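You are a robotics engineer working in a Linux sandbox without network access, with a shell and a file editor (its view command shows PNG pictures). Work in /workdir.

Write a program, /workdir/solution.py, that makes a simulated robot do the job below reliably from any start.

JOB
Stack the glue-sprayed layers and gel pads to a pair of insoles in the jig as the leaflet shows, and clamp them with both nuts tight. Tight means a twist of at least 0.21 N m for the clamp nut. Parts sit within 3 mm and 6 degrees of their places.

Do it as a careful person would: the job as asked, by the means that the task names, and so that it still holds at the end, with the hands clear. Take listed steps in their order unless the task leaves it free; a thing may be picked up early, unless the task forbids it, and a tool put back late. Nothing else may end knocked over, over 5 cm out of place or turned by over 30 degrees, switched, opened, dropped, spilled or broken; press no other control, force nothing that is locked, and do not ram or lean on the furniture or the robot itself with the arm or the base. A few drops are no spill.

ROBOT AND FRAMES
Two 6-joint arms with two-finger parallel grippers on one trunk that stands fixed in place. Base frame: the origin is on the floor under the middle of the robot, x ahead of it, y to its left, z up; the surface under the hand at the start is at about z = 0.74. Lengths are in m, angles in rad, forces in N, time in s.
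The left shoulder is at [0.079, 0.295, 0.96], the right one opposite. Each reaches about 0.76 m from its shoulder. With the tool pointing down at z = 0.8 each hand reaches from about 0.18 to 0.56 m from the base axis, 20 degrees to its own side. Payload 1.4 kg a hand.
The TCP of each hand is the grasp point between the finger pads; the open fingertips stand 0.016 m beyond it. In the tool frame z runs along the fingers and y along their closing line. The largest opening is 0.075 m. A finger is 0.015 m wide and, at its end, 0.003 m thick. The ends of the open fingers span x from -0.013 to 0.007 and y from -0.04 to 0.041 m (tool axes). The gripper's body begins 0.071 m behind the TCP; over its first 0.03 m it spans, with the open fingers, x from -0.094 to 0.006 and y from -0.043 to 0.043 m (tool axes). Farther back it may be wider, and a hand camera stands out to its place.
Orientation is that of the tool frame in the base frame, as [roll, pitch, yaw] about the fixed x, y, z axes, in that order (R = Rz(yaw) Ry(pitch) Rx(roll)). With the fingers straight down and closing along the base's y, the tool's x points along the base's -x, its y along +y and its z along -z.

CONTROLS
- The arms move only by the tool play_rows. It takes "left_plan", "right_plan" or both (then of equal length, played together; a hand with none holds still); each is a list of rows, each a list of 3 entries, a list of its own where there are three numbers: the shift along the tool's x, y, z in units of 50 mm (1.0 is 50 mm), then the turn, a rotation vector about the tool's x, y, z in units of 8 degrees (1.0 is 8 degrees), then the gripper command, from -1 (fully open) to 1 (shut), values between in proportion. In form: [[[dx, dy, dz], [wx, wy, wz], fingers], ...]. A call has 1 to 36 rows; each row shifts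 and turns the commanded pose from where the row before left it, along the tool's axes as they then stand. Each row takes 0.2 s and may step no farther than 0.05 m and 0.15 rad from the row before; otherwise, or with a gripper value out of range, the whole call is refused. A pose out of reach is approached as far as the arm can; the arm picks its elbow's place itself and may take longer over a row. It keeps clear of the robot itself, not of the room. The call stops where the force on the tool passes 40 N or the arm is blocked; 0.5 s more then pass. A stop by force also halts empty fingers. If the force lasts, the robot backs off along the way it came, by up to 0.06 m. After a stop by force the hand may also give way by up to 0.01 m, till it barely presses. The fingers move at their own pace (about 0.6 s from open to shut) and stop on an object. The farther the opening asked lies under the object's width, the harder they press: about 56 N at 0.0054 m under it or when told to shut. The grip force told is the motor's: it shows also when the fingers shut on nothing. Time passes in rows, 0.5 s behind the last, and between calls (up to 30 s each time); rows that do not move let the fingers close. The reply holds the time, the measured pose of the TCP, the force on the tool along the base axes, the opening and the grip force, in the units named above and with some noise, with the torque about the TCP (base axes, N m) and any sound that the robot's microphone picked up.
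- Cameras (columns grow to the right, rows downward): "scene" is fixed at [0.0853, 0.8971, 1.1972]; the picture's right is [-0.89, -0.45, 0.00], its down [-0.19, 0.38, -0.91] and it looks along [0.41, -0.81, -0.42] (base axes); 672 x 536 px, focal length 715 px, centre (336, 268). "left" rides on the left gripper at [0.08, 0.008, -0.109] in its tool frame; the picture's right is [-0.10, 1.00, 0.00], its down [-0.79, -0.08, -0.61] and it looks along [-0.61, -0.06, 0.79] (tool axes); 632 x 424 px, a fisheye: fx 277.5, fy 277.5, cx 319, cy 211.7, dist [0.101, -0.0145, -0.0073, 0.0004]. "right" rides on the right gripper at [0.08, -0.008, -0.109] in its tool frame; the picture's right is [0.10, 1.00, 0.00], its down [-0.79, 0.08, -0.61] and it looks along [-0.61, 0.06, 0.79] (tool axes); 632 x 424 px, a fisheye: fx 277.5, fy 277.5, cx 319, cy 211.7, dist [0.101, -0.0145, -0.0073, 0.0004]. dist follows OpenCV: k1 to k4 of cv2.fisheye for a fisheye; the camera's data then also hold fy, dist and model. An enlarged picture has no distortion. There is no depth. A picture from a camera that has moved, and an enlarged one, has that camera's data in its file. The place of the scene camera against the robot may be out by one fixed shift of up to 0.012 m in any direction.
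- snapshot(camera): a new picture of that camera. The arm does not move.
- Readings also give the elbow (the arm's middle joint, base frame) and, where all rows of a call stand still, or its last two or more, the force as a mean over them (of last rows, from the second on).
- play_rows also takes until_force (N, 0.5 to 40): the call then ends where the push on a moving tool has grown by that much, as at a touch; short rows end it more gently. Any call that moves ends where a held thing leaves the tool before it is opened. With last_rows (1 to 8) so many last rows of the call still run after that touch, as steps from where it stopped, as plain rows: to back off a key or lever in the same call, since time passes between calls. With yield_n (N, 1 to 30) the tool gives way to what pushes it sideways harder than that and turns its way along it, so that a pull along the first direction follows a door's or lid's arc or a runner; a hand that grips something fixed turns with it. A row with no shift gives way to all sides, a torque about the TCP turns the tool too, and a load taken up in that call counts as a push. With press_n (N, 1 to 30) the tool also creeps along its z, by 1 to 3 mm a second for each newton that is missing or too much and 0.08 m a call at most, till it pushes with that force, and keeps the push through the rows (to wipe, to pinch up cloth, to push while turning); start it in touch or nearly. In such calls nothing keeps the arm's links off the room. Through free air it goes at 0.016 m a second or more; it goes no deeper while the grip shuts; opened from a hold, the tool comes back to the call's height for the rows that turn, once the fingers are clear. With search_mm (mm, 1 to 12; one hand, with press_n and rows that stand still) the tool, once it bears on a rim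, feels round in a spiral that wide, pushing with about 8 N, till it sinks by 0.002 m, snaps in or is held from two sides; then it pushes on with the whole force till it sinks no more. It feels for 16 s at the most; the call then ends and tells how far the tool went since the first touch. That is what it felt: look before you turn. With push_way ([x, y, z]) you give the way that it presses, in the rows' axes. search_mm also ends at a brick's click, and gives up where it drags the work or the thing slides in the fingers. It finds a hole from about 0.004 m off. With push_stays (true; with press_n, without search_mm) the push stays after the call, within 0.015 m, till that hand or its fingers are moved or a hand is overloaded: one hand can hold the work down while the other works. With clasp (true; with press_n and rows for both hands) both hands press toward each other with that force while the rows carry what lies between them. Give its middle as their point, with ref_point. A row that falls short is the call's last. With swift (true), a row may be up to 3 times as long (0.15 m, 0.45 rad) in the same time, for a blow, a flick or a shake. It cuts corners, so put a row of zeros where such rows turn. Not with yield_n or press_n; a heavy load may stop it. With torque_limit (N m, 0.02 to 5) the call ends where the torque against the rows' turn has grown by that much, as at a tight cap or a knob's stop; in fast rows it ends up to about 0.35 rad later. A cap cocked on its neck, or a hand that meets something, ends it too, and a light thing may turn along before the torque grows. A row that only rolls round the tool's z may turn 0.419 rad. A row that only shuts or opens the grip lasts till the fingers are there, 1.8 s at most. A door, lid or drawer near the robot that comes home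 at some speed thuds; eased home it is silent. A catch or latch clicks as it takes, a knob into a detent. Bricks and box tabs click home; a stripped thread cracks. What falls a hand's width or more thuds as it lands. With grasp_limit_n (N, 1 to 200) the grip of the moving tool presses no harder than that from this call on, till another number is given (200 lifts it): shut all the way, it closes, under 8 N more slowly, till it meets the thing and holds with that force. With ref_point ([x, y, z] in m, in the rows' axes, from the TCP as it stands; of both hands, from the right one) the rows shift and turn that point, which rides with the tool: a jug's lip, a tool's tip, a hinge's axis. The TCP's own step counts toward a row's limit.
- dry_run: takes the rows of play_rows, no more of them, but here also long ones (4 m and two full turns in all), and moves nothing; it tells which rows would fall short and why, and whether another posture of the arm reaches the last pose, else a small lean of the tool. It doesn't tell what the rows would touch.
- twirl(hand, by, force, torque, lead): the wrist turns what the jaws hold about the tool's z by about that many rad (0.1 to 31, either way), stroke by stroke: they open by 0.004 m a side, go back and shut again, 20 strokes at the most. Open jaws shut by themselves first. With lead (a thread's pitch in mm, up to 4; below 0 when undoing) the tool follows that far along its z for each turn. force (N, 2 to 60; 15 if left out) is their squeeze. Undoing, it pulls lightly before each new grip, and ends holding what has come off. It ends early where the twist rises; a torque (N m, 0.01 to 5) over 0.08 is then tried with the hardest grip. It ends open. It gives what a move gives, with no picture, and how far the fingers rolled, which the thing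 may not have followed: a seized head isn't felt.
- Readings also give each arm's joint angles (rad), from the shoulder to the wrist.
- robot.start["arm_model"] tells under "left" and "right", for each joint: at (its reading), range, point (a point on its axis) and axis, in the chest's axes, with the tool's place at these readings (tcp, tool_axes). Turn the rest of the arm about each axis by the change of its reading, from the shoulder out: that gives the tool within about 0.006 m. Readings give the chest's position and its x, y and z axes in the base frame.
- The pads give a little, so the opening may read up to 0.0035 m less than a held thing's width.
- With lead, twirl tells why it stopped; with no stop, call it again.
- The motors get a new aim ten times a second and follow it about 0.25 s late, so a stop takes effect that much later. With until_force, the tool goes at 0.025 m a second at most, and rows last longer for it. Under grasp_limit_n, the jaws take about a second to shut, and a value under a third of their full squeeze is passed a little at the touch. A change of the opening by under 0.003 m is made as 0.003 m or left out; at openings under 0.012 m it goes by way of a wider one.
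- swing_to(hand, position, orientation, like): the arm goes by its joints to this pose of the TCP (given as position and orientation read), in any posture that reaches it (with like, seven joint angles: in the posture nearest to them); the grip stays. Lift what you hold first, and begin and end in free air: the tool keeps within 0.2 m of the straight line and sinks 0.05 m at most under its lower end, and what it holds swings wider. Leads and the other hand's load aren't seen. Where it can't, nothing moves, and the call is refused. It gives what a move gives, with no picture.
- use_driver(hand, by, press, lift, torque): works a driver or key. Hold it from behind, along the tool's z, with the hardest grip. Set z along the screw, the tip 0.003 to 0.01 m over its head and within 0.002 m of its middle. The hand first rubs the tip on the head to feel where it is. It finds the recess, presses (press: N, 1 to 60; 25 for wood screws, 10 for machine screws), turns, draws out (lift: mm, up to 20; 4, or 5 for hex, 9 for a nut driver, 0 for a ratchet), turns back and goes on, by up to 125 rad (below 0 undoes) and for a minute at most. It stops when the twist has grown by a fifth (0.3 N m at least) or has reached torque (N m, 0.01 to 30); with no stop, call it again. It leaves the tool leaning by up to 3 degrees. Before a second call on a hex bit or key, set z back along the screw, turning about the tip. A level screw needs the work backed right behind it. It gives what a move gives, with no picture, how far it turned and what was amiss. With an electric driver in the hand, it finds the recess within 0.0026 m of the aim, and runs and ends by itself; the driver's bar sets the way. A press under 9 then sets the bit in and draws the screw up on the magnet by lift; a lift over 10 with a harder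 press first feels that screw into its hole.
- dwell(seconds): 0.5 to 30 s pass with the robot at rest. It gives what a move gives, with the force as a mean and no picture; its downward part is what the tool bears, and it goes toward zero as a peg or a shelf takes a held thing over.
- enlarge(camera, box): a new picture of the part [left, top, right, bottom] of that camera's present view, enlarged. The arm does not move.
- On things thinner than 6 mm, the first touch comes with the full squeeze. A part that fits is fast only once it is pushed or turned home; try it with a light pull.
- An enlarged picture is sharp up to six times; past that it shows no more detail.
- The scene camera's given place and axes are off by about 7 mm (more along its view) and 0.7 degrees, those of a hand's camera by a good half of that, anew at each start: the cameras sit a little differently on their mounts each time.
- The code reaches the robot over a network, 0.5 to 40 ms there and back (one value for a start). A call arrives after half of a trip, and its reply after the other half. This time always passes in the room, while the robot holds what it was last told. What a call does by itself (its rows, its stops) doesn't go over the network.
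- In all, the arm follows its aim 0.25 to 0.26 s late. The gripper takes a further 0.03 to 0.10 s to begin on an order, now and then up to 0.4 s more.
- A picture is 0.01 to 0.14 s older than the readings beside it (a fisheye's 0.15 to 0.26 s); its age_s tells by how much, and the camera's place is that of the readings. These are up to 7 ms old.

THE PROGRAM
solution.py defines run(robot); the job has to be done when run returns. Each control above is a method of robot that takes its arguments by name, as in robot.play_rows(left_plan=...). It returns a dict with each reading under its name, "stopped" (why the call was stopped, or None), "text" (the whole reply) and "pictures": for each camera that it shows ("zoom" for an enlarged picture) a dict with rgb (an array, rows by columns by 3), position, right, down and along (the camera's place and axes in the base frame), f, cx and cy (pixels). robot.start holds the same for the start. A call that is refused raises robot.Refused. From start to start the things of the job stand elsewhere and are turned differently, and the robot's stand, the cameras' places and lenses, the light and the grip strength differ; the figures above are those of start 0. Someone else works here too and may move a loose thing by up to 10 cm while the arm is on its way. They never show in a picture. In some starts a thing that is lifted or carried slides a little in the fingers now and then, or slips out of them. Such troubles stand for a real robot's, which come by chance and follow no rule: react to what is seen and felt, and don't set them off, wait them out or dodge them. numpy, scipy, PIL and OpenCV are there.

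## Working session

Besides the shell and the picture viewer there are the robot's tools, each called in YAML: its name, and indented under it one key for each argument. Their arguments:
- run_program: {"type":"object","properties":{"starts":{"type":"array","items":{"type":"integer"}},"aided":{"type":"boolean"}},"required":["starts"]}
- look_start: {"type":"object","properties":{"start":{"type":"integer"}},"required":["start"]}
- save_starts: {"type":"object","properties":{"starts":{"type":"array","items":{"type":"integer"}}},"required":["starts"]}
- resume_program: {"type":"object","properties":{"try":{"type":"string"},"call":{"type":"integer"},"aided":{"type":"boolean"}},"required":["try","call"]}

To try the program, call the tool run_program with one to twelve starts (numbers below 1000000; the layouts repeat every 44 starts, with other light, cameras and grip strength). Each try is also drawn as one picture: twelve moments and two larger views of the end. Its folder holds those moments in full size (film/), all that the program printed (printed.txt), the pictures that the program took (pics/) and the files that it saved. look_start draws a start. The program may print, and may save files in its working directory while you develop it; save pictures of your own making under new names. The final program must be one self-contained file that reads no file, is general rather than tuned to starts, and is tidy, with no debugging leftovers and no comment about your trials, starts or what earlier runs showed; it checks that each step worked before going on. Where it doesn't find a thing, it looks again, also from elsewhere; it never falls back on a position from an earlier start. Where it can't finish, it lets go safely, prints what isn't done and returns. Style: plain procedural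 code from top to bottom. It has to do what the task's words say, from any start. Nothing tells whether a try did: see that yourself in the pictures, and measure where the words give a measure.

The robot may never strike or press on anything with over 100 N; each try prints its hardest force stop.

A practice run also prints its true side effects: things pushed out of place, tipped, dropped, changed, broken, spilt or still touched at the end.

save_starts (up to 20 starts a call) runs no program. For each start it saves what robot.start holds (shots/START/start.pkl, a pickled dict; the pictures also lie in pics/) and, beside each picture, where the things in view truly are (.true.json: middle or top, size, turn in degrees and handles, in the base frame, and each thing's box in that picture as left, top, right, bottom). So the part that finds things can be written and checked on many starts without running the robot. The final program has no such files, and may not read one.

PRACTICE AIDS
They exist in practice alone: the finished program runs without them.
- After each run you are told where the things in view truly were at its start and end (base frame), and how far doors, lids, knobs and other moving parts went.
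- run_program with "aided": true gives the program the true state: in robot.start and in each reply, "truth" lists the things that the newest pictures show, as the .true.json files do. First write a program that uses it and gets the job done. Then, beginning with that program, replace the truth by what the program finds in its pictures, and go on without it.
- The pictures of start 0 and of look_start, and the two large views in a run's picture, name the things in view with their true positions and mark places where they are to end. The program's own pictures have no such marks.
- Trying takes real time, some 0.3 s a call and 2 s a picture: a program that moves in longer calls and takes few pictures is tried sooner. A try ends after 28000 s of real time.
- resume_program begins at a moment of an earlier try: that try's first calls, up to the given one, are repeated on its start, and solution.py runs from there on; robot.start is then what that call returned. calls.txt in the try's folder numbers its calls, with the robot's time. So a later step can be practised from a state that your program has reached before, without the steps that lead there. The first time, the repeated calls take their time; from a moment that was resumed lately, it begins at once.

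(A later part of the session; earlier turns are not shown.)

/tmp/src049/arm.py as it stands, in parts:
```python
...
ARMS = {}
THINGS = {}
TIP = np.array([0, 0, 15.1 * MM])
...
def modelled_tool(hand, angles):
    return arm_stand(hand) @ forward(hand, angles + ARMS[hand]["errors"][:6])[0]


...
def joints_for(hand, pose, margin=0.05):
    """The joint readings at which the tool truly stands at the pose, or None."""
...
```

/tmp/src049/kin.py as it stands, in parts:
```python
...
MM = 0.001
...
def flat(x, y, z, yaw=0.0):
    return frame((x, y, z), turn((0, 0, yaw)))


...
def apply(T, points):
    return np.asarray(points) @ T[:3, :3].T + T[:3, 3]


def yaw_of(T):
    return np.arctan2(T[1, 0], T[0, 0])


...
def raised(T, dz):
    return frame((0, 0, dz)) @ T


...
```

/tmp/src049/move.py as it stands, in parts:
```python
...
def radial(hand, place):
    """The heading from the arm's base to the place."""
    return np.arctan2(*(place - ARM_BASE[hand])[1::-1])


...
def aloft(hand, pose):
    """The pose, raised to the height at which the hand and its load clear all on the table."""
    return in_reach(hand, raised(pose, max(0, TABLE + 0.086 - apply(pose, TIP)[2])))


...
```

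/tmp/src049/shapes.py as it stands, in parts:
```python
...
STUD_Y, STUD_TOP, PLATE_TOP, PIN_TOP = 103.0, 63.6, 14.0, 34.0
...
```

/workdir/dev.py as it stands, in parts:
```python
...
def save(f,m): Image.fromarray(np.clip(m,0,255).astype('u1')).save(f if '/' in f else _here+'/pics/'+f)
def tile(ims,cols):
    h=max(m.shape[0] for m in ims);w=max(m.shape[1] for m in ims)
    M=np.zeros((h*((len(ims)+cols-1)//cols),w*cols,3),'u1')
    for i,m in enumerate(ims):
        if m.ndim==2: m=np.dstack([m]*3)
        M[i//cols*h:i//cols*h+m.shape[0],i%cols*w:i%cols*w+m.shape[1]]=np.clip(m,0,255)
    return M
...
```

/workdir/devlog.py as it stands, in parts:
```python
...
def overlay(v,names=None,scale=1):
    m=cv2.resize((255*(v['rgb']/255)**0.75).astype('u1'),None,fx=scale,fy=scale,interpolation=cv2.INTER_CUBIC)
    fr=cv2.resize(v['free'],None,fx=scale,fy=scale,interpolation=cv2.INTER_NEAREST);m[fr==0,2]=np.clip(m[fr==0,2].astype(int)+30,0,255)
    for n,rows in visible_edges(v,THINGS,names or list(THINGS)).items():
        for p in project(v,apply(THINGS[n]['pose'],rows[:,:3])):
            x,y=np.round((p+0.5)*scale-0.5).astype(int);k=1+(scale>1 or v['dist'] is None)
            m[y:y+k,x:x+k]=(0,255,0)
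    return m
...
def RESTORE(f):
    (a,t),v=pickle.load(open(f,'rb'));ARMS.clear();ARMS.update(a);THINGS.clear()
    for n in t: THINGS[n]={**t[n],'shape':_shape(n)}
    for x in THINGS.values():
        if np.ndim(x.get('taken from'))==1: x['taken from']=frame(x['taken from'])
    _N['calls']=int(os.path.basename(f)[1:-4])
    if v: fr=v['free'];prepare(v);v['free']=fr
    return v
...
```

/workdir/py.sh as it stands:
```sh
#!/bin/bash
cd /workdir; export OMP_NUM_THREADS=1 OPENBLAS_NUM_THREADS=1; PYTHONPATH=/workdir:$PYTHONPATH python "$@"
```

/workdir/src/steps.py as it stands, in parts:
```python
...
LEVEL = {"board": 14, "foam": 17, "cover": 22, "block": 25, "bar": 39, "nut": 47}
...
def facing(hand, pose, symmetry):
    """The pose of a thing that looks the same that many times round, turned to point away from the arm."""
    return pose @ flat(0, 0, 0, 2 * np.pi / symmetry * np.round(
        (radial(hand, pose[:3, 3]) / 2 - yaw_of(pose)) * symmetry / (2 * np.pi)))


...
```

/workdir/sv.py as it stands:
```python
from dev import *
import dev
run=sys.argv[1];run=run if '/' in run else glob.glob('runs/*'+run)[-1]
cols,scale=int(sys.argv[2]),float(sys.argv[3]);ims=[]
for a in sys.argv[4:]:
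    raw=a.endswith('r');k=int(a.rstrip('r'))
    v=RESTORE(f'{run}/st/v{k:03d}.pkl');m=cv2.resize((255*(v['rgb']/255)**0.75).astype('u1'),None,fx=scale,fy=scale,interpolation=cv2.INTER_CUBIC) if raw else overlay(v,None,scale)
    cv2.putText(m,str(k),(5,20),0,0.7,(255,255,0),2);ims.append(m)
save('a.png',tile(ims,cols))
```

```bash
cd /workdir; ls runs | grep 049; for r in runs/049*; do echo "== $r"; awk '/checkpoint (left|right) nut/{n=NR} {l[NR]=$0} END{for(i=n;i<=NR;i++) print l[i]}' $r/log.txt | grep -E "MISHAP|SAID|JIG AT|UNFIN" | cut -c1-260; done
```

```text
049_start12
049_start13
049_start20
049_start46
049_start47
049_start49
049_start52
049_start54
049_start55
049_start56
049_start62
049_start71
== runs/049_start12
[766] SAID (stopped in row 3 (left hand): the arm was blocked; the commanded pose is now the measured one)
[766] MISHAP stopped in row 3 (left hand): the arm was blocked; the commanded pose is now the measured one
[793] JIG AT [566 -50.5] -0.34 435/0.79
== runs/049_start13
== runs/049_start20
[937] JIG AT [447 -85.1] -177.81 381/0.61
== runs/049_start46
[734] SAID (stopped in row 3 (right hand): the arm was blocked; the commanded pose is now the measured one)
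[734] MISHAP stopped in row 3 (right hand): the arm was blocked; the commanded pose is now the measured one
[762] JIG AT [571 1.0] -1.54 424/0.74
== runs/049_start47
== runs/049_start49
[889] SAID (stopped in row 3 (right hand): the arm was blocked; the commanded pose is now the measured one)
[889] MISHAP stopped in row 3 (right hand): the arm was blocked; the commanded pose is now the measured one
[915] JIG AT [600 27.0] 2.37 446/0.68
== runs/049_start52
[83] JIG AT [477 59.8] -0.39 677/0.86
[479] MISHAP the bar doesn't lie on the blocks
[489] MISHAP the bar hasn't gone down over the stud
[494] MISHAP the bar hasn't gone down over the stud
[507] MISHAP the bar isn't where it was
[528] MISHAP the bar hasn't gone down over the stud
[533] MISHAP the bar hasn't gone down over the stud
[556] MISHAP the bar isn't where it was
[590] MISHAP the bar isn't where it was
[600] MISHAP the bar isn't where it was
[623] SAID (stopped in row 3 (right hand): the arm was blocked (hand on something outside); the commanded pose is now the measured one)
[623] MISHAP stopped in row 3 (right hand): the arm was blocked (hand on something outside); the commanded pose is now the measured one
[623] UNFINISHED the bar isn't in place
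== runs/049_start54
[81] JIG AT [505 5.1] -0.95 683/0.88
[437] MISHAP the bar hasn't gone down over the stud
[448] UNFINISHED the left hand can't get near [0.38 0.27 0.84]
== runs/049_start55
[608] MISHAP the right nut hasn't gone down over the stud
[634] MISHAP the right nut hasn't gone down over the stud
[659] MISHAP the right nut hasn't gone down over the stud
[688] MISHAP the right nut isn't where it was
[716] MISHAP the right nut hasn't gone down over the stud
[740] MISHAP the right nut hasn't gone down over the stud
[797] MISHAP the right nut isn't where it was
[830] MISHAP the right nut hasn't gone down over the stud
[855] MISHAP the right nut hasn't gone down over the stud
[944] UNFINISHED the right nut isn't found
== runs/049_start56
[836] JIG AT [573 -42.0] -0.52 423/0.75
== runs/049_start62
[971] JIG AT [640 -29.7] 2.40 418/0.62
== runs/049_start71
[800] JIG AT [571 -92.1] 0.72 424/0.75
```

```bash
cd /workdir; for s in 12 46; do r=runs/049_start$s; echo "== $r"; awk '/checkpoint (left|right) nut/{n=NR} {l[NR]=$0} END{for(i=n;i<=NR;i++) print l[i]}' $r/log.txt | grep -vE "look|settled" | cut -c1-420; done
```

```text
== runs/049_start12
[748] === checkpoint right nut clock 1434.20 real 2961 cpu 96
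[748] TRUE right nut [0.494, -0.042, 0.772] -90.00 left board+1 0.0,50.0,15,0,0 | left foam+1 0.0,51.0,19,1,0 | left cover+1 0.0,52.0,23,-1,0 | left block+1 0.0,53.0,32,0,0 | heel+1 -67.0,43.0,19,-1,0 | arch+1 -15.0,51.0,19,1,0 | ball+1 35.0,52.0,19,-1,0 | toe+1 73.0,50.0,19,-4,0 | right board-1 0.0,-53.0,15,0,0 | right foam-1 0.0,-52.0,19,0,0 | right cover-1 1.0,-54.0,23,1,0 | right block-1 0.0,-53.0,32,1,0 | heel-1
[750] grasp jig 24.00 0.00
[754] GRIP rod 27.50
[754] grasp jig 20.00 0.00
[758] GRIP rod 27.90
[759] haul left [15.2 -2.6 0.4] [4.0 -0.0 0.0] [-14.0 4.1 2.8] 0.18 0.05 27.20
[759] haul right [15.8 -0.2 0.4] [4.0 -0.0 0.0] [-13.8 -1.7 2.7] -0.17 -0.07 27.50
[760] haul left [20.3 -1.9 0.5] [5.5 -0.3 0.0] [-17.1 4.7 3.0] 0.15 -0.32 27.20
[760] haul right [20.3 0.6 0.5] [5.6 -0.0 0.0] [-16.3 -2.2 2.9] -0.14 -0.57 27.50
[761] haul left [11.9 -0.4 0.4] [7.5 -0.5 0.1] [-14.4 3.7 -1.2] 0.07 -0.30 27.20
[761] haul right [9.8 1.2 0.5] [7.6 0.0 0.1] [-13.7 -1.8 -1.4] -0.19 -0.97 27.50
[762] haul left [2.0 0.4 0.1] [8.7 -0.5 0.1] [-12.5 2.3 0.8] 0.04 0.07 27.20
[762] haul right [-1.7 2.2 0.3] [8.6 0.1 0.1] [-16.1 -1.9 0.3] -0.12 -0.92 27.50
[763] haul left [-3.8 0.8 -0.3] [8.9 -0.5 0.1] [-15.4 4.2 0.3] 0.05 0.11 27.20
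[763] haul right [-8.2 1.7 -0.0] [8.4 0.4 0.2] [-15.3 -1.8 -0.9] -0.17 -1.01 27.50
[764] haul left [-2.2 0.6 -0.4] [8.6 -0.4 0.1] [-16.6 3.9 0.1] 0.13 0.16 27.20
[764] haul right [-6.2 1.7 -0.2] [7.6 0.5 0.2] [-16.0 -3.2 0.7] -0.17 -1.08 27.20
[765] haul left [-0.1 0.5 -0.5] [8.3 -0.3 0.1] [-15.2 3.2 -0.5] 0.10 0.13 27.20
[765] haul right [-3.4 1.4 -0.3] [7.0 0.7 0.1] [-16.6 -3.3 -0.5] -0.18 -0.99 27.20
[766] SAID (stopped in row 3 (left hand): the arm was blocked; the commanded pose is now the measured one)
[766] MISHAP stopped in row 3 (left hand): the arm was blocked; the commanded pose is now the measured one
[772] grasp jig 24.00 0.00
[778] GRIP rod 27.20
[778] grasp jig 20.00 0.00
[783] GRIP rod 27.50
[784] haul left [-5.2 0.1 -0.9] [-4.0 0.2 0.0] [12.1 -3.8 0.9] 0.01 0.76 27.20
[784] haul right [-3.5 -1.0 -0.2] [-4.0 0.2 0.0] [12.4 1.8 -0.4] -0.01 -0.20 27.20
[785] haul left [-4.5 -0.4 0.2] [-4.5 0.2 -0.1] [-1.4 3.1 2.0] 0.15 0.67 27.20
[785] haul right [-3.4 -1.0 -0.4] [-4.3 0.1 -0.0] [8.2 0.2 -4.6] -0.08 -0.20 27.20
[793] JIG AT [566 -50.5] -0.34 435/0.79
[793] === checkpoint jig clock 1517.70 real 3152 cpu 98
[793] TRUE jig [0.583, -0.043, 0.772] -89.00 left board+1 0.9,51.0,15,0,0 | left foam+1 0.9,52.0,19,1,0 | left cover+1 -0.1,52.0,23,-1,0 | left block+1 -0.1,53.0,32,0,0 | heel+1 -65.3,43.1,19,-1,0 | arch+1 -14.1,51.3,19,1,0 | ball+1 35.9,52.4,19,-1,0 | toe+1 73.9,50.7,19,-6,0 | right board-1 0.1,-52.0,15,-1,0 | right foam-1 1.1,-51.0,19,0,0 | right cover-1 2.1,-54.0,23,1,0 | right block-1 0.1,-52.0,32,1,0 | heel-1 -6
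[796] === checkpoint end clock 1525.40 real 3156 cpu 98
== runs/049_start46
[719] === checkpoint left nut clock 1370.00 real 2857 cpu 96
[719] TRUE left nut [0.514, 0.007, 0.772] -89.00 left board+1 -1.1,52.0,15,0,0 | left foam+1 -1.1,52.0,19,0,0 | left cover+1 0.9,52.0,23,0,0 | left block+1 0.9,52.0,32,0,0 | heel+1 -66.2,45.2,19,-1,0 | arch+1 -15.1,52.3,19,0,0 | ball+1 34.9,53.4,19,0,0 | toe+1 71.9,50.8,19,-3,0 | right board-1 -0.9,-52.0,15,-1,0 | right foam-1 -0.9,-53.0,19,-1,0 | right cover-1 0.1,-52.0,23,0,0 | right block-1 -0.9,-53.0,32,-1,0 | he
[719] grasp jig 22.00 0.00
[724] GRIP rod 28.40
[724] grasp jig 22.00 0.00
[728] GRIP rod 28.00
[729] haul left [14.9 -1.9 0.5] [4.0 -0.0 0.0] [-13.7 3.0 3.1] -0.08 -1.29 28.10
[729] haul right [16.0 0.9 0.6] [4.0 -0.0 0.0] [-13.4 -3.6 3.4] 0.14 1.66 27.90
[730] haul left [30.6 -2.1 0.7] [5.5 -0.2 0.0] [-17.8 3.6 4.8] -0.14 -2.45 28.00
[730] haul right [31.7 1.4 0.8] [5.6 0.1 0.1] [-17.9 -3.0 4.1] 0.19 2.51 27.70
[731] haul left [8.0 0.4 1.8] [8.6 -0.4 0.1] [-15.9 2.5 4.4] -0.31 -2.40 27.90
[731] haul right [11.0 0.7 1.9] [8.8 0.2 0.1] [-15.9 -3.3 7.8] 0.31 2.61 27.60
[732] haul left [-12.4 1.7 1.2] [9.4 -0.4 0.3] [-15.2 4.6 -1.7] -0.14 -1.74 27.90
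[732] haul right [-8.9 0.9 1.6] [9.9 0.3 0.3] [-15.7 -3.3 -1.0] 0.24 1.96 27.40
[733] haul left [-9.7 1.4 1.3] [8.1 -0.2 0.4] [-16.4 2.7 -0.1] -0.14 -1.50 27.90
[733] haul right [-6.3 0.2 1.6] [9.0 0.4 0.5] [-17.4 -5.8 -0.8] 0.24 1.91 27.40
[734] SAID (stopped in row 3 (right hand): the arm was blocked; the commanded pose is now the measured one)
[734] MISHAP stopped in row 3 (right hand): the arm was blocked; the commanded pose is now the measured one
[740] grasp jig 24.00 0.00
[744] camera left 0.80 [5.4 0.4 0.2 -0.7 3.8 5.4]
[746] GRIP rod 28.40
[746] grasp jig 24.00 0.00
[752] GRIP rod 27.40
[753] haul left [-8.9 1.0 0.0] [-4.0 0.1 0.0] [9.3 -1.3 -0.1] -0.22 -0.53 28.00
[753] haul right [-10.0 1.6 -0.6] [-4.0 0.1 0.0] [13.0 2.6 0.0] 0.27 0.78 27.40
[754] haul left [-8.3 0.9 -0.4] [-4.9 0.2 0.0] [6.7 0.5 -0.7] -0.14 -0.41 28.00
[754] haul right [-8.9 1.7 -0.5] [-5.0 0.3 -0.1] [12.3 0.2 0.0] 0.26 0.67 27.40
[762] JIG AT [571 1.0] -1.54 424/0.74
[762] === checkpoint jig clock 1446.50 real 3020 cpu 98
[762] TRUE jig [0.581, 0.008, 0.772] -90.00 left board+1 -1.0,52.0,15,0,0 | left foam+1 -1.0,53.0,19,1,0 | left cover+1 1.0,53.0,23,0,0 | left block+1 1.0,53.0,32,0,0 | heel+1 -66.0,45.0,19,0,0 | arch+1 -15.0,53.0,19,0,0 | ball+1 35.0,54.0,19,1,0 | toe+1 73.0,52.0,19,-3,0 | right board-1 0.0,-52.0,15,0,0 | right foam-1 0.0,-53.0,19,0,0 | right cover-1 1.0,-52.0,23,0,0 | right block-1 0.0,-53.0,32,0,0 | heel-1 -66.0,-
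[765] === checkpoint end clock 1454.00 real 3024 cpu 98
```

```bash
cd /workdir; for s in 12 20 46 49 56 62 71; do r=runs/049_start$s; echo "== $r"; grep TRUE $r/log.txt | tail -2 | python3 -c "
import sys,re
for l in sys.stdin:
    p=l.split('|');print(l[:60],[x.strip() for x in p if 'nut' in x[:25] and 'TRUE' not in x or 'bar' in x[:25] and 'TRUE' not in x])"; done; grep -n "fell short" runs/049_start20/log.txt; grep -B12 -A3 "fell short" runs/049_start20/log.txt | cut -c1-250
```

```text
== runs/049_start12
[748] TRUE right nut [0.494, -0.042, 0.772] -90.00 left boar []
[793] TRUE jig [0.583, -0.043, 0.772] -89.00 left board+1 0. []
== runs/049_start20
[910] TRUE right nut [0.345, -0.087, 0.772] 91.00 left board []
[937] TRUE jig [0.446, -0.091, 0.772] 91.00 left board+1 0.9 []
== runs/049_start46
[719] TRUE left nut [0.514, 0.007, 0.772] -89.00 left board+ []
[762] TRUE jig [0.581, 0.008, 0.772] -90.00 left board+1 -1. []
== runs/049_start49
[869] TRUE right nut [0.466, 0.016, 0.772] -90.00 left board []
[915] TRUE jig [0.58, 0.012, 0.772] -91.00 left board+1 -0.9 []
== runs/049_start56
[809] TRUE right nut [0.487, -0.041, 0.772] -90.00 left boar []
[836] TRUE jig [0.579, -0.041, 0.772] -90.00 left board+1 -1 []
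== runs/049_start62
[944] TRUE left nut [0.515, -0.035, 0.772] -91.00 left board []
[971] TRUE jig [0.627, -0.039, 0.772] -90.00 left board+1 1. []
== runs/049_start71
[772] TRUE right nut [0.465, -0.09, 0.772] -90.00 left board []
[800] TRUE jig [0.579, -0.092, 0.772] -89.00 left board+1 -1 []
376:[390] MISHAP the arm fell short of a pose
[376] look left [0.2 1.3 -1.1 1.8 2.3 -2.8] Lboard:134/0.87 Lheel:58/0.81 Larch:68/0.31 Rtray:106/0.92 Rfoam:60/1.00 Rblock:91/1.00 Rball:56/1.00 jig:241/0.83 Ltoe:34/0.91 Lfoam:387/0.85 ODD 
[377] look zoom left [0.2 1.3 -1.0 2.3 2.7 -2.8] Lboard:153/0.82 Lheel:58/0.81 Larch:68/0.31 Rtray:118/0.93 Rfoam:60/1.00 Rblock:93/1.00 Rball:56/1.00 jig:305/0.84 Ltoe:75/0.95 Lfoam:519/0.87
[377] LOAD left toe 75/0.95 [-1.4 -0.1 -0.3 -0.1 -0.5 0.0] 18.90
[379] settled 2 [-0.6 -0.7 -1.1]
[380] pad [5.1 0.3 1.7]
[381] pad [0.9 0.8 1.9]
[384] look left [-0.3 1.7 -1.2 3.3 3.9 -3.0] Lboard:137/0.97 Lheel:58/0.93 Rtray:132/0.95 Rfoam:82/1.00 Rblock:109/0.99 Rarch:15/0.00 Rball:98/0.97 Rtoe:28/1.00 jig:242/0.79 Lfoam:401/0.83 ODD Larch:68/0.35 Ltoe:42/0.17
[385] look zoom left [-0.2 1.7 -1.1 3.2 4.2 -3.4] Lboard:180/0.96 Lheel:58/0.90 Rtray:140/0.95 Rfoam:83/0.99 Rblock:109/0.99 Rarch:15/0.00 Rball:98/0.97 Rtoe:28/1.00 jig:332/0.80 Lfoam:551/0.85
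[385] PAD left toe 0.93 0.25 [0.3 1.8 0.9 11.3 -5.1 -0.0]
[387] settled 1 [0.7 1.0 -0.7]
[388] pushed [2.6 -0.5 0.7] [0.3 1.0 0.0]
[390] SAID (left hand out of reach, approached as far as the arm can: row 5 (row 5: the arm would meet the robot's body; short by 0.007 m and 0.017 rad))
[390] MISHAP the arm fell short of a pose
[396] look left [-0.7 2.0 -1.2 2.7 3.9 -2.1] Lboard:138/0.73 Rtray:126/1.00 Rboard:81/0.60 Rfoam:407/0.94 Rblock:59/0.98 Rheel:58/1.00 Rarch:68/1.00 Rball:98/0.84 jig:374/0.86 Lfoam:259/0.89 ODD Ltoe:43/0.26
[397] look zoom left [-0.7 2.4 -1.3 2.3 3.2 -2.5] Lboard:195/0.66 Rtray:128/1.00 Rboard:81/0.60 Rfoam:407/0.94 Rblock:59/0.98 Rheel:58/1.00 Rarch:68/1.00 Rball:98/0.85 jig:453/0.84 Lfoam:435/0.89
[397] PAD left toe 0.88 0.00 [1.1 -0.8 2.6 -2.5 3.3 0.1]
```

```bash
cd /workdir; r=runs/049_start52; awk '/checkpoint right block/{n=NR} {l[NR]=$0} END{for(i=n;i<=n+75;i++) print l[i]}' $r/log.txt | grep -vE "TRUE" | cut -c1-230; cat /tmp/wg.py
```

```text
[453] === checkpoint right block clock 852.00 real 1477 cpu 76
[453] grasp bar 32.00 0.00
[455] look right [0.2 -0.3 1.1 10.9 -7.7 -1.8] Rtray:124/0.92 bar:199/0.75 ODD 
[455] BEFORE bar 199/0.75
[457] settled 1 [-1.7 -0.2 -0.4]
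[458] GRIP bar 21.50
[462] look right [-0.9 1.7 0.5 -2.2 0.8 1.9] Ltray:118/0.88 Lboard:109/0.95 Lfoam:107/0.81 Lcover:110/0.96 Lblock:193/0.96 Rboard:60/0.93 Rfoam:61/0.39 Rcover:61/0.97 Rblock:150/0.98 jig:191/0.57 Lnut:157/0.85 bar:163/0.77 ODD 
[462] LOAD bar 163/0.77 [-2.6 -0.0 0.2 0.0 -0.1 0.0] 21.50
[463] look left [0.5 0.1 1.3 -0.1 1.1 -2.5] Ltray:122/0.90 Lboard:67/0.91 Lfoam:64/0.56 Lcover:73/0.74 Lblock:128/0.92 Rboard:45/0.96 Rfoam:39/0.56 Rcover:38/0.97 Rblock:45/0.96 jig:229/0.74 Lnut:133/0.98 ODD 
[463] WATCH bar:239/0.90 [3.8 0.1 -2.9 -1.6 -0.4 0.7]
[465] look right [-1.0 1.0 0.7 -2.6 0.4 -0.5] Ltray:102/0.92 Lboard:112/0.96 Lfoam:111/0.84 Lcover:113/0.88 Lblock:190/0.99 Rboard:67/0.93 Rfoam:65/0.43 Rcover:67/0.99 Rblock:153/0.99 jig:178/0.54 Lnut:157/0.85 bar:142/0.95 ODD 
[465] LOAD bar 142/0.95 [1.1 -0.1 -2.8 0.0 -0.4 0.0] 21.50
[466] look left [0.7 0.2 1.2 -1.8 3.2 -2.8] Ltray:121/0.90 Lboard:72/0.88 Lfoam:70/0.44 Lcover:82/0.68 Lblock:133/0.92 Rboard:47/0.98 Rfoam:39/0.59 Rcover:38/1.00 Rblock:46/0.96 jig:230/0.79 Lnut:133/0.98 ODD 
[466] WATCH bar:254/0.98 [-0.4 0.2 0.4 -1.4 -0.3 0.6]
[468] settled 1 [-0.1 0.2 -0.6]
[469] slip [-4.2 -1.1 -0.3 -14.1 -13.9 89.1]
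[470] slip [-0.7 0.1 -1.6 -13.7 -14.0 89.3]
[471] slip [0.5 -0.1 -5.9 0.0 0.2 89.8]
[472] slip [-0.2 -0.3 -14.5 0.2 0.1 90.0]
[473] wiggle [-0.0 -0.6 6.5 -0.1 0.0 -0.2]
[474] wiggle [0.9 -0.6 3.9 0.2 -0.5 -0.2]
[475] wiggle [0.3 0.6 2.2 0.4 -0.6 -0.1]
[476] wiggle [0.2 -0.2 1.7 0.5 -0.5 0.1]
[479] look right [-4.3 3.3 -0.8 -3.6 5.5 3.9] Ltray:129/0.89 Lboard:127/0.93 Lfoam:124/0.85 Lcover:121/0.98 Lblock:212/0.96 Rboard:36/0.97 Rfoam:40/0.53 Rcover:45/0.91 Rblock:154/0.99 jig:236/0.52 Lnut:163/0.87 bar:182/0.73 ODD 
[479] PLACED bar [0.5 0.8 6.5 -0.1 3.7 0.5] [0.6 12.4] 182/0.73
[479] MISHAP the bar doesn't lie on the blocks
[480] grasp bar 34.00 0.00
[482] look right [-2.7 1.3 -0.2 -4.9 2.3 -0.5] Ltray:101/0.94 Lboard:126/0.94 Lfoam:122/0.86 Lcover:122/0.89 Lblock:200/0.97 Rboard:56/0.95 Rcover:72/0.96 Rblock:181/0.99 jig:238/0.49 Lnut:129/0.79 bar:200/0.69 ODD Rfoam:64/0.33
[482] BEFORE bar 195/0.71
[484] settled 1 [2.0 -0.5 -1.1]
[485] GRIP bar 21.20
[486] wiggle [2.3 0.1 6.2 0.2 -1.0 0.1]
[487] wiggle [2.5 0.3 6.1 0.3 -0.9 0.0]
[488] wiggle [2.2 0.1 6.0 0.4 -0.8 -0.2]
[489] wiggle [2.4 0.2 6.0 0.2 -0.8 -0.1]
[489] MISHAP the bar hasn't gone down over the stud
[491] wiggle [2.5 -0.0 6.0 0.3 -1.0 0.0]
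[492] wiggle [2.6 0.1 6.0 0.3 -0.8 0.0]
[493] wiggle [2.5 0.1 5.9 0.5 -0.7 -0.3]
[494] wiggle [2.8 0.3 5.9 0.3 -0.8 0.0]
[494] MISHAP the bar hasn't gone down over the stud
[501] look right [-0.4 0.7 -0.1 -3.4 1.4 2.2] Lboard:83/0.73 Lcover:67/0.60 Lblock:117/0.64 Rtray:74/0.97 Rboard:112/0.96 Rfoam:133/0.88 Rblock:189/0.75 jig:446/0.53 Lnut:159/0.91 Rnut:83/1.00 ODD Lfoam:79/0.37 Rcover:134/0.21
[501] seed bar 0.12 0.54 [511 39.0] False
[501] seed bar 0.08 0.68 [515 159] False
[501] seed bar 0.07 0.21 [473 41.0] False
[501] seed bar 0.06 0.34 [541 -71.0] False
[501] seed bar 0.05 0.33 [503 -75.0] False
[503] look right [0.0 1.3 -0.5 -2.6 1.2 0.1] Lboard:149/0.85 Lfoam:143/0.39 Lcover:136/0.73 Lblock:251/0.73 Rtray:117/0.99 Rboard:93/1.00 Rfoam:121/0.83 Rblock:212/0.64 jig:452/0.63 Lnut:155/0.82 Rnut:77/1.00 ODD Rcover:137/0.39
[505] look right [-0.3 0.3 -0.5 -2.4 1.7 4.3] Lboard:85/0.94 Lcover:73/0.86 Lblock:104/0.65 Rtray:59/1.00 Rboard:102/0.83 Rfoam:129/0.71 Rblock:224/0.75 jig:467/0.65 Rnut:113/0.97 ODD Lfoam:78/0.33 Rcover:134/0.34
[505] EXAMINE bar (0.19 0.14) [10.0 -3.7 -18.0] 0.78 510 0.93 [481 62.0 47.8] lean 8.06 -88.81
[505] level 0.55 [41.4 27.4]
[505] grasp bar 36.00 0.00
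[507] look right [-2.3 2.8 -0.4 -3.4 3.0 5.2] Ltray:107/0.94 Lboard:125/0.92 Lfoam:121/0.86 Lcover:120/0.93 Lblock:197/0.98 Rboard:54/1.00 Rcover:64/0.94 Rblock:167/0.96 jig:230/0.50 Lnut:57/0.86 bar:213/0.50 ODD Rfoam:64/0.39
[507] BEFORE bar 214/0.52
[507] MISHAP the bar isn't where it was
[511] look right [-0.2 0.8 -0.3 -3.2 1.2 1.9] Lboard:85/0.81 Lcover:68/0.62 Lblock:120/0.65 Rtray:74/0.99 Rboard:112/0.96 Rfoam:133/0.88 Rblock:191/0.67 jig:447/0.50 Lnut:159/0.92 Rnut:82/1.00 ODD Lfoam:81/0.28 Rcover:134/0.13
[511] seed bar 0.11 0.46 [511 34.7] False
[511] seed bar 0.08 0.66 [515 155] False
[511] seed bar 0.07 0.25 [473 36.7] False
[511] seed bar 0.06 0.36 [541 -75.3] False
[511] seed bar 0.05 0.34 [501 -73.3] False
[513] look right [-0.0 0.1 -0.0 -4.4 2.7 0.6] Lboard:93/0.92 Lblock:137/0.70 Rtray:163/0.96 Rboard:86/0.52 Rfoam:100/0.71 Rcover:140/0.70 Rblock:201/0.76 jig:429/0.66 Lnut:141/0.84 Rnut:134/0.97 ODD Lfoam:88/0.34 Lcover:83/0.40
[515] look right [-1.2 0.7 -0.9 -5.4 0.6 -1.4] Lboard:136/0.79 Lcover:129/0.60 Lblock:207/0.63 Rtray:87/1.00 Rboard:100/0.94 Rfoam:127/0.91 Rblock:241/0.73 Lnut:18/1.00 ODD Lfoam:131/0.26 Rcover:131/0.30 jig:427/0.39
[515] EXAMINE bar (0.12 0.17) [11.5 58.4 -26.2] 0.70 475 0.93 [483 60.6 46.0] lean 10.58 -91.05
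[515] level 0.60 [43.9 29.9]
[517] look right [-0.2 1.0 -0.2 -4.1 2.7 0.1] Lboard:150/0.85 Lcover:136/0.62 Lblock:251/0.71 Rtray:113/1.00 Rboard:98/1.00 Rfoam:121/0.86 Rcover:137/0.38 Rblock:211/0.65 jig:464/0.58 Lnut:155/0.78 Rnut:74/0.97 ODD Lfoam:143/0.35
[519] look right [0.0 0.6 -0.6 -0.6 -0.4 3.9] Lboard:80/0.99 Lcover:66/0.83 Lblock:88/0.64 Rtray:62/0.97 Rboard:102/0.87 Rfoam:129/0.67 Rcover:133/0.42 Rblock:221/0.77 jig:455/0.66 Rnut:133/0.98 ODD Lfoam:72/0.39
[519] EXAMINE bar (0.19 0.12) [13.0 -5.5 -22.1] 0.77 535 0.92 [481 61.7 48.1] lean 7.87 -88.50
[519] level 0.55 [38.5 24.5]
[519] grasp bar 36.00 0.00
[521] look right [-1.9 2.4 0.1 -2.4 3.3 4.6] Ltray:114/0.96 Lboard:126/0.93 Lfoam:122/0.86 Lcover:119/0.92 Lblock:201/0.95 Rboard:54/0.98 Rcover:59/0.90 Rblock:159/0.96 jig:231/0.54 Lnut:84/0.86 bar:285/0.72 ODD Rfoam:58/0.36
[521] BEFORE bar 285/0.72
[523] settled 1 [1.3 -1.1 1.2]
[524] GRIP bar 21.50
[525] wiggle [3.7 -1.1 7.9 -0.3 -0.5 0.4]
import glob,re,sys
for f in sorted(sum([glob.glob(f'runs/{r}_*/log.txt') for r in sys.argv[1:]],[])):
    on=False;out=[]
    for l in open(f):
        if 'checkpoint right block' in l: on=True
        if on and 'checkpoint bar' in l: break
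        if on and ('] slip' in l or '] wiggle' in l): v=l.split('[')[2].split(']')[0].split();out.append(l.split()[1][0]+'(%s,%s,%s)'%tuple(v[:3]))
        if on and 'PLACED bar' in l: out.append('P'+l.split('[')[3].split(']')[0])
    print(f[5:-8].replace('start',''),' '.join(out[2:12]))
```

```bash
cd /workdir; python /tmp/wg.py 046 048 049; grep -n "BAR_\|STUD" src/shapes.py; grep TRUE runs/049_start12/log.txt | tail -2 | rev | cut -c1-200 | rev
```

```text
046_0 s(1.1,-0.8,-6.8) s(0.3,-0.6,-17.6) w(-1.1,-1.4,1.4) P1.7 0.4
046_1 
046_12 
046_13 s(1.1,-1.8,-6.7) s(1.1,-1.4,-16.6) w(-1.5,0.1,1.4) P0.9 3.5
046_15 s(-0.4,-1.2,-6.8) s(-0.9,-1.6,-15.7) w(-1.2,1.5,0.4) P2.1 0.6
046_16 s(-0.6,-2.2,1.6) s(-0.9,-1.4,1.1) w(3.5,-5.8,26.0) w(0.9,-6.1,27.0) s(-4.4,-0.7,-0.5) s(0.4,-1.1,-3.8) s(0.4,-1.2,-4.6) s(0.1,-1.2,-14.9) w(2.9,-1.2,2.9) w(3.0,-0.3,1.1)
046_17 s(2.3,-1.9,-6.3) s(0.0,-1.9,-17.2) w(-0.9,-0.8,2.9) w(-0.8,-1.0,2.5) w(-0.8,-1.4,1.5) P1.0 -1.8
046_20 
046_27 s(3.2,-2.2,-7.1) s(2.7,-1.9,-13.8) w(-1.9,-3.0,4.0) w(-1.8,-2.9,1.6) P0.9 -2.0
046_33 s(2.0,-2.1,-8.4) s(1.5,-1.7,-16.4) w(-1.5,-2.1,8.1) w(-1.2,-2.2,8.3) w(-1.6,-2.3,-0.4) P0.5 -0.3
046_6 s(-0.1,-1.3,-6.8) s(-0.5,-1.1,-14.8) w(-0.3,0.7,2.8) w(-0.4,0.0,2.3) w(-0.4,0.4,2.1) w(-0.2,0.8,1.8) P1.7 1.4
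046_7 s(3.2,-2.4,-7.5) s(3.3,-1.6,-13.9) w(-1.2,-2.9,4.6) w(-1.4,-3.4,3.8) w(-1.1,-3.6,2.2) w(-1.1,-3.3,1.9) P1.2 -0.8
048_0 s(1.7,-1.0,-9.6) s(-0.0,-0.9,-18.0) w(0.7,-0.5,1.2) P1.4 0.4
048_1 s(2.2,0.3,-6.3) s(1.2,1.4,-13.8) w(2.4,-1.5,5.8) w(2.2,-1.6,3.0) w(2.2,-1.7,2.3) w(1.8,-2.0,2.3) P1.2 -1.9
048_12 s(2.8,0.4,-6.0) s(1.6,0.2,-13.7) w(0.9,-1.7,5.6) w(1.9,-2.3,2.7) w(2.3,-2.4,2.2) w(2.1,-2.2,2.0) P1.5 3.4
048_13 s(0.5,-2.4,-6.1) s(0.1,-1.7,-15.3) w(-2.0,0.1,1.3) P1.1 1.1
048_15 s(0.3,-1.0,-6.2) s(-0.9,-1.0,-15.8) w(-1.5,0.5,1.0) P1.7 1.0
048_16 s(-0.0,1.5,-8.3) s(-0.1,2.3,-16.0) w(-1.5,-0.0,0.7) P-0.1 3.2
048_18 s(-1.2,-1.6,-7.1) s(-2.9,-1.2,-20.8) w(-1.9,1.0,1.2) P1.5 -2.8
048_20 s(-3.4,0.4,1.7) s(-0.0,0.9,-2.5) s(2.0,1.0,-7.4) s(-4.6,0.2,0.1) s(-0.4,0.4,-1.5) s(1.4,0.9,-3.0) s(0.9,-0.1,-12.7) w(0.6,0.2,3.1) w(0.5,-1.2,3.0) w(1.5,-1.1,2.8)
048_27 s(2.5,-1.1,-4.0) s(1.6,-0.9,-13.1) w(-0.9,-1.9,5.2) w(0.4,-2.1,1.8) P1.0 -1.5
048_33 s(0.3,-2.0,-9.6) s(-0.8,-1.8,-16.1) w(-0.6,0.3,5.0) w(-0.4,0.4,3.7) w(-1.2,-0.1,-0.5) P1.4 0.3
048_4 s(2.5,-1.4,-9.6) s(0.8,-0.7,-19.4) w(0.4,-1.8,0.5) P1.7 0.4
048_9 s(1.7,-1.6,-8.3) s(1.1,-1.4,-14.9) w(-1.2,-1.8,1.5) P1.7 0.7
049_12 s(1.2,0.5,-7.6) s(-0.4,1.0,-13.7) w(0.9,-0.4,2.0) P1.9 -1.1
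049_13 s(1.0,-2.9,-7.9) s(-0.4,-2.6,-13.9) w(-2.2,-0.6,3.0) w(-0.8,-1.1,2.3) w(-0.5,-1.0,2.2) w(-0.8,-1.0,2.2) P1.0 2.4
049_20 s(1.2,1.5,-6.2) s(-0.3,0.5,-17.2) w(-0.3,0.4,1.1) P0.7 2.2
049_46 s(1.3,-1.4,-5.4) s(0.3,-1.2,-16.2) w(-0.5,-0.5,1.8) P1.3 0.5
049_47 s(2.7,-1.1,-7.7) s(0.7,-0.6,-15.4) w(-1.0,-1.5,0.9) P1.5 0.8
049_49 s(0.6,-0.6,-7.6) s(-0.6,-1.6,-16.8) w(-0.6,0.1,0.2) P1.1 1.6
049_52 s(0.5,-0.1,-5.9) s(-0.2,-0.3,-14.5) w(-0.0,-0.6,6.5) w(0.9,-0.6,3.9) w(0.3,0.6,2.2) w(0.2,-0.2,1.7) P0.6 12.4 w(2.3,0.1,6.2) w(2.5,0.3,6.1) w(2.2,0.1,6.0)
049_54 s(2.6,-2.6,-10.6) s(2.8,-1.8,-19.1) w(-1.5,-3.9,3.1) w(-1.0,-3.5,1.4) P1.5 0.5
049_55 s(1.6,1.6,-7.8) s(1.8,2.3,-14.9) w(2.9,-1.2,1.6) P1.2 0.9
049_56 s(2.5,-1.4,-8.7) s(1.2,-0.2,-17.4) w(0.5,-2.1,1.7) P1.5 -3.1
049_62 s(2.8,-2.5,-7.7) s(1.1,-2.4,-17.8) w(-1.7,-2.3,1.0) P1.3 1.3
049_71 s(1.7,-1.1,-6.0) s(-0.1,-1.0,-17.7) w(-1.1,-1.6,2.5) w(0.5,-1.7,2.1) w(0.0,-1.6,2.3) w(-0.1,-1.6,2.3) P1.3 -1.2
14:STUD_Y, STUD_TOP, PLATE_TOP, PIN_TOP = 103.0, 63.6, 14.0, 34.0
18:BAR_SIZE = (232, 21.6, 8)
19:BAR_HOLE = 10.0
95:    studs = [(0, STUD_Y * side, 4, PLATE_TOP, STUD_TOP) for side in (1, -1)]
98:    ends = [walk(oval(0, STUD_Y * side, 6, 6), 1.0) for side in (1, -1)]
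99:    lines += [(points + [0, 0, STUD_TOP * MM], along, False) for points, along in ends]
104:    length, width, height = BAR_SIZE
105:    holes = [oval(STUD_Y * side, 0, BAR_HOLE, BAR_HOLE) for side in (1, -1)]bash: rev: command not found
bash: rev: command not found
```

```bash
cd /workdir; r=runs/049_start52; ls $r $r/film | head -40; sed -n 470,482p $r/calls.txt | cut -c1-400; ls $r/st | awk '$0>="v455" && $0<="v490"'; grep TRUE runs/049_start12/log.txt | tail -2 | python3 -c "
import sys
for l in sys.stdin: print(l[-260:])"
```

```text
runs/049_start52:
calls.txt
film
film.png
log.txt
pics
printed.txt
solution.py
st

runs/049_start52/film:
00_0s.png
01_39s.png
02_98s.png
03_147s.png
04_210s.png
05_336s.png
06_469s.png
07_720s.png
08_844s.png
09_992s.png
10_1226s.png
11_1393s.png
470 889.4 s play_rows
471 891.5 s play_rows
472 893.5 s play_rows
473 898.6 s play_rows
474 903.7 s play_rows
475 909.1 s play_rows
476 914.3 s play_rows
477 915.6 s play_rows
478 917.9 s play_rows
479 918.3 s snapshot
480 920.0 s dwell
481 922.5 s play_rows
482 922.9 s snapshot
v455.pkl
v462.pkl
v463.pkl
v465.pkl
v466.pkl
v479.pkl
v482.pkl
1 35.0,52.0,19,-1,0 | toe+1 73.0,50.0,19,-4,0 | right board-1 0.0,-53.0,15,0,0 | right foam-1 0.0,-52.0,19,0,0 | right cover-1 1.0,-54.0,23,1,0 | right block-1 0.0,-53.0,32,1,0 | heel-1 -66.0,-44.0,19,1,0 | arch-1 -14.0,-51.0,19,0,0 | ball-1 36.0,-52.0,19,0,0

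 35.9,52.4,19,-1,0 | toe+1 73.9,50.7,19,-6,0 | right board-1 0.1,-52.0,15,-1,0 | right foam-1 1.1,-51.0,19,0,0 | right cover-1 2.1,-54.0,23,1,0 | right block-1 0.1,-52.0,32,1,0 | heel-1 -64.8,-43.9,19,1,0 | arch-1 -13.9,-50.8,19,0,0 | ball-1 37.1,-51.7,19,0,0
```

```bash
cd /workdir; python3 -c "
import json,glob
f=glob.glob('shots/0/pics/*scene*.true.json')[0]
d=json.load(open(f));d=d['things'] if isinstance(d,dict) else d
for x in d:
    if 'nut' in x['name'] or 'bar' in x['name'] or 'jig' in x['name']: print(x)
"; cat > /tmp/a.py <<'E'
from dev import *
v=RESTORE('runs/049_start52/st/v482.pkl')
h='right'
top = facing(h, raised(THINGS["jig"]["pose"], STUD_TOP * MM), 2)
turned = flat(0, 0, 0, np.sign(radial(h, top[:3, 3]) - yaw_of(top)) * np.pi / 2)
goal = raised(top @ turned, (LEVEL["bar"] - STUD_TOP) * MM)
T=goal@ARMS[h]['grasp']
print(T[:3,3],(aloft(h,T)-T)[:3,3]*1000)
a,b=joints_for(h,T),joints_for(h,aloft(h,T))
for s in np.linspace(0,1,11): print((apply(modelled_tool(h,a+s*(b-a)),TIP)-apply(modelled_tool(h,a),TIP))*1000)
save(tile([overlay(RESTORE('runs/049_start52/st/v479.pkl'),None,2)],1))
E
./py.sh /tmp/a.py; cat dev.py | head -40
```

```text
{'name': 'lay-up jig', 'centre': [0.545, 0.06, 0.772], 'size': [0.236, 0.23, 0.064], 'yaw': -90.0, 'tilt': 0, 'foot_top_z': [0.74, 0.803], 'box': [202, 222, 416, 336]}
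[0.476 0.052 0.796] [ 0.     0.    42.586]
[0. 0. 0.]
[0.172 0.101 4.233]
[0.303 0.174 8.473]
[ 0.394  0.221 12.72 ]
[ 0.445  0.241 16.973]
[ 0.456  0.234 21.232]
[ 0.427  0.2   25.495]
[ 0.357  0.138 29.763]
[ 0.246  0.05  34.034]
[ 0.095 -0.066 38.309]
[-0.097 -0.208 42.585]
import json,pickle,glob,sys,os,time
from PIL import Image
_here=os.path.dirname(os.path.abspath(__file__))
for _f in open(_here+'/src/order.txt').read().split():
    exec(compile(open(f'{_here}/src/{_f}.py').read(),f'{_here}/src/{_f}.py','exec'))
exec(open(_here+'/devlog.py').read())
np.set_printoptions(precision=3,suppress=True,linewidth=170)
def loadpic(f):
    d=json.load(open(f.replace('.png','.json')));d['rgb']=np.array(Image.open(f).convert('RGB'));return d
def loadview(f): return make_view(loadpic(f))
def save(f,m): Image.fromarray(np.clip(m,0,255).astype('u1')).save(f if '/' in f else _here+'/pics/'+f)
def tile(ims,cols):
    h=max(m.shape[0] for m in ims);w=max(m.shape[1] for m in ims)
    M=np.zeros((h*((len(ims)+cols-1)//cols),w*cols,3),'u1')
    for i,m in enumerate(ims):
        if m.ndim==2: m=np.dstack([m]*3)
        M[i//cols*h:i//cols*h+m.shape[0],i%cols*w:i%cols*w+m.shape[1]]=np.clip(m,0,255)
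    return M
def ortho(v,T,x0,x1,y0,y1,res,grid=0.01):
    X,Y=np.meshgrid(np.arange(x0,x1,res),np.arange(y1,y0,-res))
    m=np.clip(sample(v['rgb'],project(v,apply(T,np.stack([X,Y,X*0],-1))))*1.3,0,255).astype('u1')
    if grid:
        for x in np.arange(np.ceil(x0/grid),x1/grid):
            for y in np.arange(np.ceil(y0/grid),y1/grid):
                cv2.circle(m,(int(round((x*grid-x0)/res)),int(round((y1-y*grid)/res))),1 if (x%5 or y%5) else 2,(0,255,255) if (x%5 or y%5) else (255,0,0),-1)
    return mTraceback (most recent call last):
  File "/tmp/a.py", line 11, in <module>
    save(tile([overlay(RESTORE('runs/049_start52/st/v479.pkl'),None,2)],1))
    ~~~~^^^^^^^^^^^^^^^^^^^^^^^^^^^^^^^^^^^^^^^^^^^^^^^^^^^^^^^^^^^^^^^^^^^
TypeError: save() missing 1 required positional argument: 'm'
```

```bash
cd /workdir; python3 -c "
import json,glob
s=set()
for f in glob.glob('shots/*/pics/*.true.json'):
    d=json.load(open(f));d=d['things'] if isinstance(d,dict) else d
    s|={x['name'] for x in d}
print(s)
"; cat runs/049_start12/printed.txt | head; ./py.sh sv.py 049_start52 2 2 479 482
```

```text
{'left-foot fibre board', 'arch gel pad', 'right-foot cut-out foam layer', 'heel gel pad', 'left-foot top cover', 'right-foot top cover', 'toe gel pad', 'ball gel pad', 'lay-up jig', 'left-foot cut-out foam layer', 'left-foot press block', 'right-foot press block', 'right-foot fibre board'}
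The insoles are laid up and both nuts are tight.
Trying again: stopped in row 3 (left hand): the arm was blocked; the commanded pose is now the measured one
```

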